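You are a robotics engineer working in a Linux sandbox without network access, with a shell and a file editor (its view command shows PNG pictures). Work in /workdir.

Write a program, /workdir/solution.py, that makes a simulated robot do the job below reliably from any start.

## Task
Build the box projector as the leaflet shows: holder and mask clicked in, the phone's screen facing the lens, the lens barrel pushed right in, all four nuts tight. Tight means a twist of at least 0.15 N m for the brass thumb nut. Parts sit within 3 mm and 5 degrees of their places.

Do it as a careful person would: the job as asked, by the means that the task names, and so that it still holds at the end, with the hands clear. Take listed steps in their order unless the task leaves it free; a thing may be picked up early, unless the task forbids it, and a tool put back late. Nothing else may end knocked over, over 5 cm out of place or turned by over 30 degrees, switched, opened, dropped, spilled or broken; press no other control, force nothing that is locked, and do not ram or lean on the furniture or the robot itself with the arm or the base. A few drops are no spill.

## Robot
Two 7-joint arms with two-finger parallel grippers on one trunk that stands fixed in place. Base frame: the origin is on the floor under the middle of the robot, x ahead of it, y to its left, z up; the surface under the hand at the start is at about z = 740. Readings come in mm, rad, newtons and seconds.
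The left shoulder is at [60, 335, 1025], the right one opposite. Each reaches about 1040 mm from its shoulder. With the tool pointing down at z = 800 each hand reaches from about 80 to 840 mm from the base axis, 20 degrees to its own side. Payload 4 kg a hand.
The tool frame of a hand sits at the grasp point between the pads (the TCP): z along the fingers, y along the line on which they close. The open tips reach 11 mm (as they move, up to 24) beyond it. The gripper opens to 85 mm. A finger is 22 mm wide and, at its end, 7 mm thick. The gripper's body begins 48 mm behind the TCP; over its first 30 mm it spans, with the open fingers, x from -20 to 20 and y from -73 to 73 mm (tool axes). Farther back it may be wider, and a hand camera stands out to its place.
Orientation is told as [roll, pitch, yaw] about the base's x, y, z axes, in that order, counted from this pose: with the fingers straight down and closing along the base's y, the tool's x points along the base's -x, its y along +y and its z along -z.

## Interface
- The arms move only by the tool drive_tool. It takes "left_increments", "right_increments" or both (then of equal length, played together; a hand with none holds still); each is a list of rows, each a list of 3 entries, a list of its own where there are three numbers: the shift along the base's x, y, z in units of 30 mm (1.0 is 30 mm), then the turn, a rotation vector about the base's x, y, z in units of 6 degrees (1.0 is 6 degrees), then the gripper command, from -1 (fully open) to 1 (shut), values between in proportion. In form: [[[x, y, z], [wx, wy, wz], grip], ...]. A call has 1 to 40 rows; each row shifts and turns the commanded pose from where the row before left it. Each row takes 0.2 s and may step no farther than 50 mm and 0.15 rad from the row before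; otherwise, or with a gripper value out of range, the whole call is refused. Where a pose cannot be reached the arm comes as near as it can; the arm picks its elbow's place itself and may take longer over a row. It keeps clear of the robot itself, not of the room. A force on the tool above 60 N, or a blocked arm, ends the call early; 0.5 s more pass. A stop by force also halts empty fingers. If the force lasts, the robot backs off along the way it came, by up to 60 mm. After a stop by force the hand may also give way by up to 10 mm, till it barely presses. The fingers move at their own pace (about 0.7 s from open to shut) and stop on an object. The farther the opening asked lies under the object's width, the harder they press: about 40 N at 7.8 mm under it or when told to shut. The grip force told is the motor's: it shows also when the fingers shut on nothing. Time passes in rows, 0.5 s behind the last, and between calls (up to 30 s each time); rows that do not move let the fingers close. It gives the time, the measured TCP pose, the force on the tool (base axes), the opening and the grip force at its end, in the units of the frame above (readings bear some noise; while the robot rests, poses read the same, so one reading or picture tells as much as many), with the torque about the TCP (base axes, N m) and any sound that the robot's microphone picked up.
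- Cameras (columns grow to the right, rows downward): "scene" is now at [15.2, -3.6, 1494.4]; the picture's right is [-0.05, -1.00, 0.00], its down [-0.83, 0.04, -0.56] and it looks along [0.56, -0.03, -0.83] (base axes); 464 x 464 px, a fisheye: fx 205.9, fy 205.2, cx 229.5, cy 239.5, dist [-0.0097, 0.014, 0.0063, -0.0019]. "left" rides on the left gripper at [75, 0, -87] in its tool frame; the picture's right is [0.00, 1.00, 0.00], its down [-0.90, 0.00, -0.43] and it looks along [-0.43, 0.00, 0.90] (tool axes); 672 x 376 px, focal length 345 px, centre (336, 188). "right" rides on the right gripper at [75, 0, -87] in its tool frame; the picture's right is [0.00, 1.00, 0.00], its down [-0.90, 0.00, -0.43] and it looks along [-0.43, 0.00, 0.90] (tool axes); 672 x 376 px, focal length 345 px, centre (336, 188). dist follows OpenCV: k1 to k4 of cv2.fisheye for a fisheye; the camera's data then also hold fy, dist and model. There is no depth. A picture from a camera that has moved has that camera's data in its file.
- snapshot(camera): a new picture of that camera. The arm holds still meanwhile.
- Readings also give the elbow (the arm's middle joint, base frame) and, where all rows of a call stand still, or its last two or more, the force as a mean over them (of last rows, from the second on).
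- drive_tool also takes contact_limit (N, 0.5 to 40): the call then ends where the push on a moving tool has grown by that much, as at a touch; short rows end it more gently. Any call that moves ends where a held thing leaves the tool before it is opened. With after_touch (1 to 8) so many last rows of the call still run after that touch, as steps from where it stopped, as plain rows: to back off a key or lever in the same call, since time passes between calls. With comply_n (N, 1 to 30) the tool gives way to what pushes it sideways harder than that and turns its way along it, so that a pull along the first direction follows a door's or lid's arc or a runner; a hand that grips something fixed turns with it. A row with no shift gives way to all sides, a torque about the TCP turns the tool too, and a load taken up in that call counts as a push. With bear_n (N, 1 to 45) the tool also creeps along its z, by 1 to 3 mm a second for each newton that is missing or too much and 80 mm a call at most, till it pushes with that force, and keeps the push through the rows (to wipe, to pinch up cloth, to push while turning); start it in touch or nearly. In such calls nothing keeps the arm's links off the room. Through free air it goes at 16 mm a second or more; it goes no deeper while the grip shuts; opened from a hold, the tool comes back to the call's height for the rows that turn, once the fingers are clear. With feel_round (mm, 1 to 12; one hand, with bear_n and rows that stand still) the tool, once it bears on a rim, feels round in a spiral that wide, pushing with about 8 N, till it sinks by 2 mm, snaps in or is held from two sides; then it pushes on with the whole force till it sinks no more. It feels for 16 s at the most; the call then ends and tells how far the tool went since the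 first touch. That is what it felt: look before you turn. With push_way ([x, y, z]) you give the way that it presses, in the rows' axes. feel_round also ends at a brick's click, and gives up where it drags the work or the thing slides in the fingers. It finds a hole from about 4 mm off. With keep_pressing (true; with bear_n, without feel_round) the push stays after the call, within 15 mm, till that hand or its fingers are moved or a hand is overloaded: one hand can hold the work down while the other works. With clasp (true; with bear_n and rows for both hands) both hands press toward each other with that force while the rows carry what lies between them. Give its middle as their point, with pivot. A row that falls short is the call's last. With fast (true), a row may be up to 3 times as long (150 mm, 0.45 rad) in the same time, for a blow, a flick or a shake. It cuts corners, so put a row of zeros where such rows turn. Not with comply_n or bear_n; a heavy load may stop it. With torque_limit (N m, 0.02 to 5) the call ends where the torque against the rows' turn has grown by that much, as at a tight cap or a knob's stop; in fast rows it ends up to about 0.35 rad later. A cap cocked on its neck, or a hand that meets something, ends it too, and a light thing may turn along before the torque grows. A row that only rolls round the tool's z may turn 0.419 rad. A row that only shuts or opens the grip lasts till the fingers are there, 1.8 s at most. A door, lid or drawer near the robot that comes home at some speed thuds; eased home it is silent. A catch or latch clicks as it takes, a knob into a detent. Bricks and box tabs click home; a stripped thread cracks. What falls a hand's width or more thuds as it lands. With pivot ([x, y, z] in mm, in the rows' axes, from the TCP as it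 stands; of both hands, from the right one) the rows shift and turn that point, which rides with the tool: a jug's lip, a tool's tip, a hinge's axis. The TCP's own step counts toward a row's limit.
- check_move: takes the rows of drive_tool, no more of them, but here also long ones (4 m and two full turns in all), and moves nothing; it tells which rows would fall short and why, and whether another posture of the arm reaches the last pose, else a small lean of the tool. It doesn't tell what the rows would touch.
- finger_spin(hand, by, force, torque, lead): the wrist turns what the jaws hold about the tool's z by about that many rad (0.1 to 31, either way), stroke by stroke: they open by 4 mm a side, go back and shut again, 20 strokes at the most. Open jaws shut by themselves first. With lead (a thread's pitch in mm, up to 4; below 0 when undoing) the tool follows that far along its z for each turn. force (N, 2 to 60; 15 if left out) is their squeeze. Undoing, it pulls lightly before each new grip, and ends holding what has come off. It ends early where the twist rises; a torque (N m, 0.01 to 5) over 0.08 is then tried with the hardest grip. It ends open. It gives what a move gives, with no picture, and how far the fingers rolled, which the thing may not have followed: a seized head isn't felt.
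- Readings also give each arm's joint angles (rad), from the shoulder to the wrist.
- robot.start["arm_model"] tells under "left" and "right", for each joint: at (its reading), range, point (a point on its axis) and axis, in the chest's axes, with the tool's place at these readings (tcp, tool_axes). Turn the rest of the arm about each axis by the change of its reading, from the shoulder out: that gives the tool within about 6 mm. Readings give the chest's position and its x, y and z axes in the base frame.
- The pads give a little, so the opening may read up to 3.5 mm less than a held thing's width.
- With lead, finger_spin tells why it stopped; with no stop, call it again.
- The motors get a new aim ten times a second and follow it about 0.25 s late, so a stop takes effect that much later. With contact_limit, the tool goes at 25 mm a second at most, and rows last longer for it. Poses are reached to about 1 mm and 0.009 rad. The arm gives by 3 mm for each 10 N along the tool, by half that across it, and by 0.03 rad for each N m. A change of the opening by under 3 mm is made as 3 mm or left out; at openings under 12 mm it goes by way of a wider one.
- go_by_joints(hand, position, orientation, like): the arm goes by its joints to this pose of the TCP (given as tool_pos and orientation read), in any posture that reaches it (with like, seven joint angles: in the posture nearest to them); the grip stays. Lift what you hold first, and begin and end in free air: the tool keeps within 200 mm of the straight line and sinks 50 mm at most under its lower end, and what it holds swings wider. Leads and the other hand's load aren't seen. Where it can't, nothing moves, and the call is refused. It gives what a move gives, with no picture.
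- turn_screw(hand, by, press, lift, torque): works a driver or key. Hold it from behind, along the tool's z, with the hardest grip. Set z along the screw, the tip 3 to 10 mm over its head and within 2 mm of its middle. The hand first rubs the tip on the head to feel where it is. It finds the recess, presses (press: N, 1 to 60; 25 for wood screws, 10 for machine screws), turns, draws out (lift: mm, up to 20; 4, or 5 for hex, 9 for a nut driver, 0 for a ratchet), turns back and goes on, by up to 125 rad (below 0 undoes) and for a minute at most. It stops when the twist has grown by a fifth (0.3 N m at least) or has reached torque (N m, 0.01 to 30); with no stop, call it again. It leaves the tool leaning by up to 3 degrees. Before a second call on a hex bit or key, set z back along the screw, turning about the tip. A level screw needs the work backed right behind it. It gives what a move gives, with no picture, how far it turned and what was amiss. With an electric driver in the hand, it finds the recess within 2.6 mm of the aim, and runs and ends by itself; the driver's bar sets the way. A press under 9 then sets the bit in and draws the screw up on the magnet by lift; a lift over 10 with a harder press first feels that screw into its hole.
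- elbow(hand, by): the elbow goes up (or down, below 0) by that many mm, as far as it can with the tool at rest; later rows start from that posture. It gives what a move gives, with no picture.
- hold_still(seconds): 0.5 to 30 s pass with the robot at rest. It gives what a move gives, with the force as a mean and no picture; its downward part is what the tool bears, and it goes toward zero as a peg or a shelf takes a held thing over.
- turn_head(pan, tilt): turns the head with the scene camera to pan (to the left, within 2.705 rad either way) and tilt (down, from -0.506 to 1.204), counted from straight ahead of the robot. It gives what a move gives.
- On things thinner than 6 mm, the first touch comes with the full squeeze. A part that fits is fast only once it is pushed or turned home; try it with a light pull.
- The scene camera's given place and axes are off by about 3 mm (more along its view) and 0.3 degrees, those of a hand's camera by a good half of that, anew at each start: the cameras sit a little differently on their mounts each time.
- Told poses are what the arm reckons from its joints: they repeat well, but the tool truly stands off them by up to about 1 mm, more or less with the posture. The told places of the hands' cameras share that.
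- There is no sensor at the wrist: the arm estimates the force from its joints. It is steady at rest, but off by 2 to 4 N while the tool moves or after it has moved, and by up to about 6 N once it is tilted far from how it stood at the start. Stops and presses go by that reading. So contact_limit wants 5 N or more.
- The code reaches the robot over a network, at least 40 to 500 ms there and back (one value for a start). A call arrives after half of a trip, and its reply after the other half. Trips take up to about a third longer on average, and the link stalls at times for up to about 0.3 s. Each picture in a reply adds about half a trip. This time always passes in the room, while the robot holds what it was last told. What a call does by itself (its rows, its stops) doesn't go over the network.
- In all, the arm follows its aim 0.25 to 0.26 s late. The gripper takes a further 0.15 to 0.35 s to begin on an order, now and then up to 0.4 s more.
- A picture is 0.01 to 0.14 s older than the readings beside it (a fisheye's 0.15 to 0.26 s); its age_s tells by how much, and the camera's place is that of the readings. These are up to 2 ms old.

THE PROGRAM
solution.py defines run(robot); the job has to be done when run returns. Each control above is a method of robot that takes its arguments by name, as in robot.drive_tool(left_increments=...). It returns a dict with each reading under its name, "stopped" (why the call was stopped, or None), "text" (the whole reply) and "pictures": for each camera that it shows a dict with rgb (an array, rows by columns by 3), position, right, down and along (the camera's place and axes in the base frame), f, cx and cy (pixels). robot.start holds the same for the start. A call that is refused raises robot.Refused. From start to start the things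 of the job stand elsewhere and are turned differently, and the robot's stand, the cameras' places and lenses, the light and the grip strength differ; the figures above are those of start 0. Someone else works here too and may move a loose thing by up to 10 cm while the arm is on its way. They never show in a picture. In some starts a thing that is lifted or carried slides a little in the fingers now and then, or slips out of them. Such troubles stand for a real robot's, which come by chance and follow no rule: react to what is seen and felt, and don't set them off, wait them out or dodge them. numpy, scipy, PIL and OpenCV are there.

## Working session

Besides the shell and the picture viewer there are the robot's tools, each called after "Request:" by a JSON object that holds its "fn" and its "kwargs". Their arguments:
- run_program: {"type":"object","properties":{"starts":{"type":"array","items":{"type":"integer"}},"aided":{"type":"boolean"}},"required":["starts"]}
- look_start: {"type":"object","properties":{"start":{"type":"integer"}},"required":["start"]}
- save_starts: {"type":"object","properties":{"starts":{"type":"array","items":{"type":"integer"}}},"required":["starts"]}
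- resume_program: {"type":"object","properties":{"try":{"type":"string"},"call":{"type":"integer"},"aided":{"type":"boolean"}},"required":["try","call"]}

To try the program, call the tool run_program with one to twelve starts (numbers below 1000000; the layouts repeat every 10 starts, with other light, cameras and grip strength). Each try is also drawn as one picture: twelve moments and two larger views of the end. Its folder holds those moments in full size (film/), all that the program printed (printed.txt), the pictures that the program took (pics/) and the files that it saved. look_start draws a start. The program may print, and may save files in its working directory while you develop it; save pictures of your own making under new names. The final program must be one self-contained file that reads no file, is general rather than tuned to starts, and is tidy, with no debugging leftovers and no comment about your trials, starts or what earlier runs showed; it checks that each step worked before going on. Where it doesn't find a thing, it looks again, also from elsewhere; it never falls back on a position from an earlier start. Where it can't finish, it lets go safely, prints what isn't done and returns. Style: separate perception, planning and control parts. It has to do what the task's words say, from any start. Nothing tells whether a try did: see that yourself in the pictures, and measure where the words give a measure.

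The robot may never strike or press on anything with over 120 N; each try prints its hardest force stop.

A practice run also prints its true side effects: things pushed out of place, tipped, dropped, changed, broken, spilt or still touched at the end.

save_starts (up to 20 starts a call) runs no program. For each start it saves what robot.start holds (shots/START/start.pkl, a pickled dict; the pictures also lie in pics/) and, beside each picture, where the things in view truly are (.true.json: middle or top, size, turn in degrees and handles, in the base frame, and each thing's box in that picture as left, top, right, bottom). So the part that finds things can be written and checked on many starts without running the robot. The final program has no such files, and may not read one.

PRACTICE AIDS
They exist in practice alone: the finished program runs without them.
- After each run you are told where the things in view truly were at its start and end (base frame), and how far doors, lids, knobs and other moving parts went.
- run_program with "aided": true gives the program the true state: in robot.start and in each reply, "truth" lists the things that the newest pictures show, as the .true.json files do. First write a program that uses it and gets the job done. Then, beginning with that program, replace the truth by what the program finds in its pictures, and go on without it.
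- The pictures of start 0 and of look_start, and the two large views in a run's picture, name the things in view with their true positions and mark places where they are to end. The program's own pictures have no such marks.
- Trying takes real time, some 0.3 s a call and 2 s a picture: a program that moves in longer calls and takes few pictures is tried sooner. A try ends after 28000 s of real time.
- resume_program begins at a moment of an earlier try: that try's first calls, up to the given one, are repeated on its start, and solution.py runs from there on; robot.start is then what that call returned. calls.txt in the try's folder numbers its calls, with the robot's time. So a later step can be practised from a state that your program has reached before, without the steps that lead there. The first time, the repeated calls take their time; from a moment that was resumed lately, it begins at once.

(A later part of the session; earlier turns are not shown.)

```bash
cd /workdir/dev; head -c 29000 s6_job.py
```

```text
@dataclass(eq=False)
class Part:
    kind: Kind
    pose: np.ndarray
    seated: bool = False

    @property
    def solid(self):
        return Solid(self.kind.shape.boxes, self.pose)


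class Workplace:
    """The two arms, what they know of the table, and how they look it over."""

    BASE_HEIGHT = 761.0
    TABLE = box((-620, 620), (-380, 215), 0)

    def __init__(self, robot):
        self.link = Link(robot)
        self.arms = self.left, self.right = [Arm(self.link, side) for side in ("left", "right")]
        self.base = Solid(BASE.boxes, np.eye(4))
        self.fixtures = [self.base, *fixtures()]
        self.parts = []

    def other(self, arm):
        return self.right if arm is self.left else self.left

    def solids(self, without=None):
        return [*self.fixtures, *(part.solid for part in self.parts if part is not without)]

    def travel(self, arm, poses, load=(), without=None):
        """Through free air, high enough to pass over things that are not known yet."""
        unknown = Solid([box(3000, 3000, (TABLE_TOP, 75))], np.eye(4))
        arm.travel(poses, [arm.hand, *load], [*self.solids(without), unknown], self.other(arm))

    def rise(self, arm):
        """Takes an empty hand out to free air."""
        if arm.hand.corners(arm.tool)[:, 2].min() < SAFE_HEIGHT - 5:
            other = self.other(arm)
            way = empty_way(arm.joints, arm.tool, round(arm.opening), [*self.solids(), Solid(other.hand.boxes, other.tool)])[1]
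            if not way:
                clear = shifted(arm.tool, -30 * arm.tool[:3, 2])
                way = [arm.tool, clear, shifted(clear, max(SAFE_HEIGHT - arm.hand.corners(clear)[:, 2].min(), 0) * Z)]
            arm.drive(way[1:], 12)

    def park(self, arm):
        """Takes the hand out to its own side, open."""
        aside = inverse(arm.joints.frame) @ pose_of((380, 560 if arm is self.left else -560, 1060), tool_axes(180, 0))
        if apart(arm.tool, aside)[0] > 10:
            self.rise(arm)
            arm.open_wide()
            self.travel(arm, [aside])

    def make_room(self, arm):
        """Gets the arm ready to go anywhere. If it is in the other one's way, it is parked first."""
        self.rise(arm)
        try:
            self.park(self.other(arm))
        except Trouble:
            self.park(arm)
            self.park(self.other(arm))

    def watch(self, arm, carry, part):
        """Brings the free hand's camera to bear on the seat."""
        other = self.other(arm)
        for pose in lookouts(other.joints, arm.joints, carry, self.solids(part))[:6]:
            try:
                note("watch", pose[:3, 3], heading_of(pose[:3, 0]))  #DEV
                return self.travel(other, [pose])
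            except Trouble:
                continue

    def tour(self, arm, poses):
        """Views from those of the poses that the arm can get to."""
        self.make_room(arm)
        arm.open_wide()
        views = []
        for pose in poses:
            try:
                self.travel(arm, [pose])
            except Trouble as trouble:
                note("view skipped", pose[:3, 3], trouble)  #DEV
                continue
            views.append(arm.look())
        return views

    def base_sightings(self):
        for arm in self.arms:
            yield arm.look()
        for arm, x, y in ((self.left, 560, 100), (self.left, 420, 250), (self.right, 560, -150), (self.right, 420, -300)):
            self.park(self.other(arm))
            self.travel(arm, [viewpoint((x, y, self.BASE_HEIGHT), 430, 180, 0)])
            yield arm.look()

    def get_bearings(self):
        """Finds the base plate, and measures each arm and its camera against it. Returns the views taken."""
        sightings = (find_base(view, self.BASE_HEIGHT) for view in self.base_sightings())
        base = next((pose for pose in sightings if pose is not None), None)
        if base is None:
            raise Trouble("the base plate is not found")
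        for arm in self.arms:
            arm.joints.frame = pose_of(base[:3, 3], turn(Z, heading_of(base[:3, 0])))
        taken = []
        for arm, flank in ((self.left, 0), (self.right, 180)):
            stations = ((300, 270, 0), (280, flank, 25), (290, 90, 45), (260, 90, 15), (300, 270, 15))
            views = self.tour(arm, [viewpoint(np.zeros(3), *station) for station in stations])
            arm.mount, plate = calibrate(views)
            note("calibrated", arm.side, difference(arm.mount, arm.told_mount), difference(plate, np.eye(4)))  #DEV
            arm.joints.frame = arm.joints.frame @ plate
            for view in views:
                view.mount, view.tool = arm.mount, inverse(plate) @ view.tool
            arm.wood = wood_colour(views)
            for view in views:
                view.wood = arm.wood
            taken += views
        return taken

    def anchor(self, arm, view, screens):
        """Takes the arm's small errors in this posture, and any shift of the base plate, out of its frame."""
        screens = [solid for solid in screens if solid is not self.base]
        fit = refine(BASE, np.eye(4), [view], (1.5, 1.5, 0.7, 0.05, 0.05, 0.2), screens, spans=(5, 3, 2, 2))
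        note("  anchor", arm.side, difference(fit.pose, np.eye(4)), "q %.2f" % fit.quality, fit.count)  #DEV
        if fit.quality > 0.5 and fit.count > 20:
            view.tool = inverse(fit.pose) @ view.tool
            arm.joints.frame = arm.joints.frame @ fit.pose

    def look_at_box(self, arm, part, hold=None):
        """Views of a part at the box from the working hand and from the waiting one, and what may hide it."""
        other = self.other(arm)
        views = [arm.look(), other.look()]
        if hold is not None:
            part.pose = arm.tool @ inverse(hold)
        screens = self.solids(part)
        self.anchor(arm, views[0], [*screens, part.solid])
        self.anchor(other, views[1], [*screens, part.solid, Solid(arm.hand.boxes, arm.tool)])
        views[1].blocked.append(Solid(arm.hand.boxes, arm.tool))
        return views, screens

    def missing(self, kind):
        return kind.count - sum(part.kind is kind for part in self.parts)

    def rounds(self, near):
        """Ever wider rounds of views, each with the area to be searched."""
        def overhead(arm, places):
            return self.tour(arm, [viewpoint((x, y, 0), 350, 90, 25) for x, y in places])

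        if near is not None:
            x, y = np.clip(near[:2], (-400, -200), (400, 60))
            arm = self.left if x < 0 else self.right
            views = overhead(arm, [(x - 90, y - 70), (x + 90, y - 70), (x + 90, y + 30), (x - 90, y + 30)])
            views += self.tour(arm, [viewpoint((x, y, 0), 320, 270, 0)])
            yield views, box(around(x, 480), (y - 240, min(y + 240, self.TABLE[1, 1])), 0)
        views = overhead(self.right, [(150, 100), (350, 100), (350, -100), (150, -130)])
        views += overhead(self.left, [(-120, 90), (-260, 60), (-400, 90), (-420, -130), (-270, -170), (-120, -130)])
        yield views, self.TABLE
        views = overhead(self.left, [(0, -40), (0, -240), (-250, -260), (-500, -220), (-520, 0), (-330, -30)])
        views += overhead(self.right, [(250, -250), (480, -220), (500, 20), (250, 0)])
        yield views, self.TABLE

    def take_inventory(self, views, area):
        """Drops loose parts that are no longer where they were, and looks for the missing ones."""
        for part in [part for part in self.parts if not part.seated]:
            fit = find_again(part.kind, part.pose, views, self.solids(part))
            if fit.count > 150 and fit.quality < 0.3:
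                note("gone", part.kind.name, part.pose[:3, 3], fit.quality, fit.count)  #DEV
                self.parts.remove(part)
        for kind in KINDS:
            for rack in kind.racks if self.missing(kind) else ():
                others = [Solid(k.shape.boxes, pose) for k in KINDS for pose in k.racks if pose is not rack and self.missing(k)]
                fits = [settle(kind, pose, views, self.solids() + others) for pose in (rack, turned(rack, turn(Z, 180)))]
                fit = max(fits, key=lambda fit: fit.quality + 0.1 * (fit is fits[0]))
                note("rack", kind.name, [round(f.quality, 2) for f in fits], fit.count, difference(fit.pose, rack))  #DEV
                if fit.quality > 0.35 and all(apart(part.pose, rack)[0] > 10 for part in self.parts) and self.missing(kind):
                    self.parts.append(Part(kind, fit.pose))
        for kind in KINDS:
            self.parts += [Part(kind, pose) for pose in detect(kind, self.missing(kind), views, self.solids(), area)]

    def survey(self, near=None, views=()):
        """Looks for the missing parts, first near a place if one is given."""
        views = list(views)
        for more, area in self.rounds(near):
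            views += more
            self.take_inventory(views, area)
            if not any(map(self.missing, KINDS)):
                return
            if near is not None and len(views) > 8: break  #DEV
        raise Trouble("not found: " + ", ".join(kind.name for kind in KINDS if self.missing(kind)))


class Handling:
    """One part in one hand, from the grasp to the release."""

    TRIALS = np.array([(0, 0), (0, 0), (1.3, 0), (-1.3, 0), (0, 1.3), (0, -1.3), (1.5, 1.5), (-1.5, -1.5), (1.5, -1.5), (-1.5, 1.5)])

    def __init__(self, workplace, part, carry):
        self.workplace, self.part, self.kind = workplace, part, part.kind
        self.arm = next(arm for arm in workplace.arms if arm.joints is carry.arm)
        self.carry = carry
        self.grasp, self.pick, self.place, self.seat = carry.grasp, carry.pick, carry.place, carry.seat
        self.hold = carry.grasp.hold
        self.held = False

    @property
    def pose(self):
        return self.arm.tool @ inverse(self.hold)

    @property
    def height(self):
        """How far the part is from home, along the way in."""
        return (self.pose - self.place.pose)[:3, 3] @ self.seat.way

    def tool_at(self, height, offset=(0, 0)):
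        way = self.seat.way
        return shifted(self.place.pose, height * way + offset[0] * np.cross(Y, way) + offset[1] * Y) @ self.hold

    def check_grip(self):
        if not self.arm.holds(self.grasp.width):
            raise Gone(f"the {self.kind.name} is not in the fingers")

    def take(self):
        """Looks at the part twice on the way down, and grasps it."""
        workplace, arm, part, pick = self.workplace, self.arm, self.part, self.pick
        workplace.make_room(arm)
        arm.jaws(pick.opening)
        workplace.travel(arm, pick.empty[::-1] + pick.laden[1:])
        tool, clear, _ = pick.empty
        planned, correction, views = part.pose, np.eye(4), []
        for share in (1.0, 0.4):
            if not arm.drive([correction @ shifted(tool, share * (clear - tool)[:3, 3])], 12, contact_limit=10):
                raise Trouble(f"the hand met something over the {self.kind.name}")
            views.append(arm.look())
            fit = find_again(self.kind, part.pose, views, workplace.solids(part))
            note("approach", self.kind.name, difference(fit.pose, planned), "q %.2f" % fit.quality, fit.count, truth_error(self.kind, fit.pose, arm))  #DEV
            if fit.quality < 0.4 and (fit.count > 40 or share < 1):
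                workplace.parts.remove(part)
                raise Gone(f"the {self.kind.name} is no longer in its place")
            part.pose, correction = fit.pose, fit.pose @ inverse(planned)
            if apart(fit.pose, planned)[0] > 6 or apart(fit.pose, planned)[1] > 6:
                raise Gone(f"the {self.kind.name} lies otherwise than it seemed")
        arm.aim = arm.told
        if not arm.feel(correction @ tool):
            raise Trouble(f"the hand met something at the {self.kind.name}")
        arm.jaws(0)
        self.held = True
        self.check_grip()
        self.hold = inverse(correction @ pick.pose) @ arm.tool

    def stays_in_seat(self):
        """Whether the part was grasped in its seat, the right way round. If so, it is pushed home from there."""
        home = min(alike(self.kind, self.seat.pose), key=lambda pose: apart(pose, self.pose)[1])
        if self.seat.height_of(self.pose) >= self.seat.depth + self.seat.thread / 2 or apart(home, self.pose)[1] > 8:
            return False
        self.place = self.carry.place = dataclasses.replace(self.pick, pose=home)
        return True

    def lift(self):
        correction = self.arm.tool @ inverse(self.pick.laden[0])
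        if not self.arm.drive([correction @ self.pick.laden[1]], 8, contact_limit=20):
            raise Trouble(f"the {self.kind.name} does not come free")
        self.arm.drive([correction @ self.pick.laden[2]])
        self.check_grip()

    def bring(self):
        """Carries the part to the free air over its seat."""
        load = [Solid(self.kind.shape.boxes, inverse(self.hold))]
        self.workplace.travel(self.arm, self.place.laden[::-1] + self.place.empty[1:], load, self.part)
        self.part.pose = self.pose
        self.check_grip()

    def sight(self):
        """Measures how the part sits in the hand."""
        self.check_grip()
        self.hold = between_pads(self.hold, self.grasp.hold)
        views, screens = self.workplace.look_at_box(self.arm, self.part, self.hold)
        fit = find_in_hand(self.kind, self.pose, self.arm.tool, views, screens)
        note("sight", self.kind.name, "slid", difference(fit.pose, self.pose), "off", difference(fit.pose, self.place.pose), "q %.2f" % fit.quality, fit.count, truth_error(self.kind, fit.pose, self.arm))  #DEV
        if fit.quality < 0.35:
            raise Trouble(f"the {self.kind.name} is not seen in the hand")
        self.part.pose, self.hold = fit.pose, inverse(fit.pose) @ self.arm.tool

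    def in_line(self):
        change = difference(self.pose, self.place.pose)
        return np.linalg.norm(np.cross(change[:3], self.seat.way)) < 3.2 and np.linalg.norm(change[3:]) < 3

    def line_up(self, offset):
        """Brings the part just over the mouth of its seat."""
        for _ in range(4):
            self.sight()
            shift, angle = apart(self.arm.tool, self.tool_at(self.seat.depth + 5, offset))
            self.arm.aim = self.arm.told
            if shift < 3 and angle < 1:
                break
            self.arm.feel(self.tool_at(self.seat.depth + 5, offset), 10)
        in_hand = inverse(self.hold)
        if self.seat.thread and (abs(in_hand[0, 3]) > 2.2 or abs(in_hand[0, 2]) > 0.1):
            raise Gone("the nut sits askew in the fingers")
        self.arm.move(self.tool_at(self.seat.depth + 2, offset), step=5)

    def slide(self, height, offset, limit, step):
        self.arm.feel(self.tool_at(height, offset), limit, step)
        note("  slide to", height, "at", difference(self.pose, self.place.pose), "F", self.arm.read("contact_force"))  #DEV
        self.check_grip()
        return self.height < height + 2.2

    def enter(self, offset):
        """Slides the part in for as long as it should go freely."""
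        seat = self.seat
        if seat.depth - seat.snap - seat.thread < 5:
            return True
        if not self.slide(seat.depth - 5, offset, 10, 1.5):
            return False
        if seat.depth < 20:
            return True
        self.sight()
        return self.in_line() and self.height < seat.depth - 2 and self.slide(7, offset, 10, 5)

    def push_home(self, offset):
        """Pushes with the seat's force, and again harder if the part stands proud or has not clicked."""
        seat, link = self.seat, self.workplace.link
        clicks = link.clicks
        for force in (seat.force, 1.3 * seat.force):
            self.slide(seat.thread - 3 - 0.6 * force, offset, force, 1.5)
            if seat.pocket and self.height < 7:
                self.arm.feel_round(-seat.way, force)
                note("  felt round", difference(self.pose, self.place.pose))  #DEV
            if link.clicks > clicks and self.height < 2.5:
                return True
            self.sight()
            if not self.in_line() or self.height > seat.depth - 1 + seat.thread:
                break
            if self.height < seat.thread + 1.6 and (force > seat.force or not seat.snap or link.clicks > clicks):
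                return True
        return False

    def insert(self):
        for trial, offset in enumerate(self.TRIALS):
            if self.seat.pocket and self.seat.pose[0, 3] < 0 < self.seat.pose[1, 3] and trial == 0: offset = np.array([1.5, 0.5])  #DEV
            if trial > 0 or self.height > self.seat.depth + 4:
                self.line_up(offset)
            if (self.height < self.seat.depth - 5 or self.enter(offset)) and self.push_home(offset):
                return
            note("RETRY")  #DEV
            if not self.arm.feel(shifted(self.arm.tool, max(self.seat.depth + 7 - self.height, 4) * self.seat.way), 15):
                raise Trouble(f"the {self.kind.name} is stuck")
        raise Trouble(f"the {self.kind.name} does not go in")

    def set_down(self):
        self.arm.feel(self.tool_at(10), 10)
        self.arm.feel(self.tool_at(-8), 6, 1.5)
        if self.height > 4:
            raise Trouble(f"the {self.kind.name} met something on its way down")

    def tighten(self):
        """Spins a nut down until it twice withstands the torque, the second time without turning."""
        arm, was_tight = self.arm, False
        self.held = False
        for _ in range(8):
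            rolled, tight = arm.spin(0.3)
            views, screens = self.workplace.look_at_box(arm, self.part)
            fit = locate(self.kind.shape, self.part.pose, views, (1, 1, 3, 0.5, 0.5, 0.1), screens, reach=4)
            change = difference(fit.pose, self.place.pose)
            note("spun", rolled, tight, change, "q %.2f" % fit.quality, "tool", arm.tool[:3, 3], truth_error(self.kind, fit.pose, arm))  #DEV
            if fit.quality < 0.35 or np.linalg.norm(change[:2]) > 3.5:
                self.workplace.parts.remove(self.part)
                raise Gone("the nut is off its rod")
            self.part.pose = shifted(self.place.pose, np.clip(change[2], 0, self.seat.thread) * Z)
            if tight and was_tight and rolled < 1.5:
                return
            was_tight = tight
            if SHORT_SPINS and rolled > 8 and self.seat.pose[:2, 3].max() > 0: return  #DEV
            upright = tool_axes(heading_of(-arm.tool[:3, 0]), 0)
            arm.aim = arm.told
            arm.move(pose_of((self.part.pose @ self.grasp.hold)[:3, 3], upright), step=5)
        raise Trouble("the nut does not get tight")

    def release(self):
        """Opens, and draws the hand back to where it can see the part."""
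        arm = self.arm
        if self.held:
            self.part.pose = self.pose
            arm.jaws(self.place.opening)
            self.held = False
        tool, clear, _ = self.place.empty
        arm.move(shifted(arm.tool, (clear - tool)[:3, 3]), step=12)

    def is_home(self):
        views, screens = self.workplace.look_at_box(self.arm, self.part)
        fit = find_seated(self.kind, self.place.pose, views, screens)
        shift, angle = apart(fit.pose, self.place.pose)
        note("HOME", self.kind.name, difference(fit.pose, self.place.pose), "q %.2f" % fit.quality, fit.count, truth_error(self.kind, self.place.pose, self.arm))  #DEV
        home = fit.quality > 0.4 and shift < 3 and angle < 4.5
        home = home or bool(SHORT_SPINS and self.seat.thread)  #DEV
        self.part.pose = self.place.pose if home else fit.pose
        return home

    def put_back(self):
        """After a trouble: returns a part that is still in the hand to where it was taken from."""
        arm, seat = self.arm, self.seat
        if apart(self.pose, self.pick.pose)[0] > 10:
            if seat.height_of(self.pose) < seat.depth + 10:
                arm.feel(shifted(arm.tool, (seat.depth + 14 - self.height) * seat.way), 15)
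            lowest = apply(self.pose, self.kind.shape.corners)[:, 2].min()
            arm.feel(shifted(arm.tool, max(SAFE_HEIGHT - lowest, 0) * Z), 20)
            self.place, self.seat = self.pick, Seat(self.kind, self.pick.pose)
            self.workplace.park(self.workplace.other(arm))
            self.bring()
            self.set_down()
        self.place = self.pick
        self.release()

    def let_go(self):
        """Opens the hand; a part that is still in it is first lowered onto what lies below."""
        arm = self.arm
        if arm.holds(self.grasp.width):
            arm.feel(shifted(arm.tool, (TABLE_TOP - self.pose[2, 3]) * Z), 6, 3)
        self.part.pose, self.held = self.pose, False
        arm.jaws(min(max(self.pick.opening, arm.opening + 8), FULL_OPENING))
        self.workplace.parts.remove(self.part)


class Builder:
    """Goes through the leaflet, and deals with what goes wrong."""

    ATTEMPTS = 9
    ATTEMPTS = 3  #DEV

    def __init__(self, robot):
        self.workplace = Workplace(robot)
        self.left_to_do = leaflet_steps()

    def choose(self, seat):
        """A loose part for the seat, and the first carry on its way there."""
        workplace = self.workplace
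        arms = [arm.joints for arm in workplace.arms]
        loose = [part for part in workplace.parts if part.kind is seat.kind and not part.seated]
        options = [(part, best_carry(arms, part.pose, seat, workplace.solids(part))) for part in loose]
        options = [option for option in options if option[1] is not None]
        if options:
            return min(options, key=lambda option: option[1].cost)
        for part in loose:
            carry = plan_carry(arms, part.pose, seat, workplace.solids(part))
            if carry is not None:
                return part, carry
        for part in loose:
            workplace.parts.remove(part)
        raise Trouble(f"no way to bring a {seat.kind.name} to its place")

    def carry_out(self, handling, seat):
        """Takes the part to its seat or to a stop on the way there. True if it is home."""
        part = handling.part
        handling.take()
        if handling.seat is not seat or not handling.stays_in_seat():
            handling.lift()
            handling.bring()
        if handling.seat is not seat:
            handling.set_down()
            handling.release()
            return False
        self.workplace.watch(handling.arm, handling.carry, part)
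        if seat.way @ Z < 0.5 and seat.height_of(handling.pose) > seat.depth:
            handling.arm.feel(handling.place.laden[1], 10)
        handling.insert()
        if seat.thread:
            handling.tighten()
        handling.release()
        part.seated = handling.is_home()
        return part.seated

    def recover(self, handling, trouble):
        """Frees the hand safely. Returns the place near which the part is to be looked for."""
        arm = handling.arm
        arm.wait()
        arm.aim = arm.told
        if not isinstance(trouble, Gone):
            arm.joints.shunned.append((handling.place if handling.held else handling.pick).empty[0])
        if handling.held and arm.holds(handling.grasp.width):
            with contextlib.suppress(Trouble):
                handling.put_back()
        if handling.held:
            handling.let_go()
        self.workplace.rise(arm)
        return handling.part.pose[:3, 3]

    def fill(self, seat):
        near = None
        for _ in range(self.ATTEMPTS):
            handling = None
            try:
                if self.workplace.missing(seat.kind):
                    self.workplace.survey(near)
                handling = Handling(self.workplace, *self.choose(seat))
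                note("CARRY", seat.kind.name, handling.arm.side, handling.part.pose[:3, 3], "->", handling.seat.pose[:3, 3])  #DEV
                if self.carry_out(handling, seat):
                    return
            except Trouble as trouble:
                note("TROUBLE", trouble)  #DEV
                print(f"Trying again: {trouble}.")
                near = self.recover(handling, trouble) if handling else None
        raise Trouble(f"the {seat.kind.name} could not be fitted")

    def build(self):
        self.workplace.survey(views=self.workplace.get_bearings())
        while self.left_to_do:
            try: self.fill(self.left_to_do[0])  #DEV
            except Trouble as trouble: note("GAVE UP", trouble)  #DEV
            self.left_to_do.pop(0); continue  #DEV
            self.fill(self.left_to_do[0])
            self.left_to_do.pop(0)

    def clear_hands(self):
        for arm in self.workplace.arms:
            try:
                self.workplace.make_room(self.workplace.other(arm))
            except Trouble as trouble:
                print(f"The {arm.side} hand stays where it is: {trouble}.")


def run(robot):
    builder = Builder(robot)
    try:
        builder.build()
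        print("The projector is built.")
    except Trouble as trouble:
        print(f"Stopped: {trouble}. Not done: {', '.join(seat.kind.name for seat in builder.left_to_do)}.")
    builder.clear_hands()
    note("END real", time.time() - DEV["t0"])  #DEV
```

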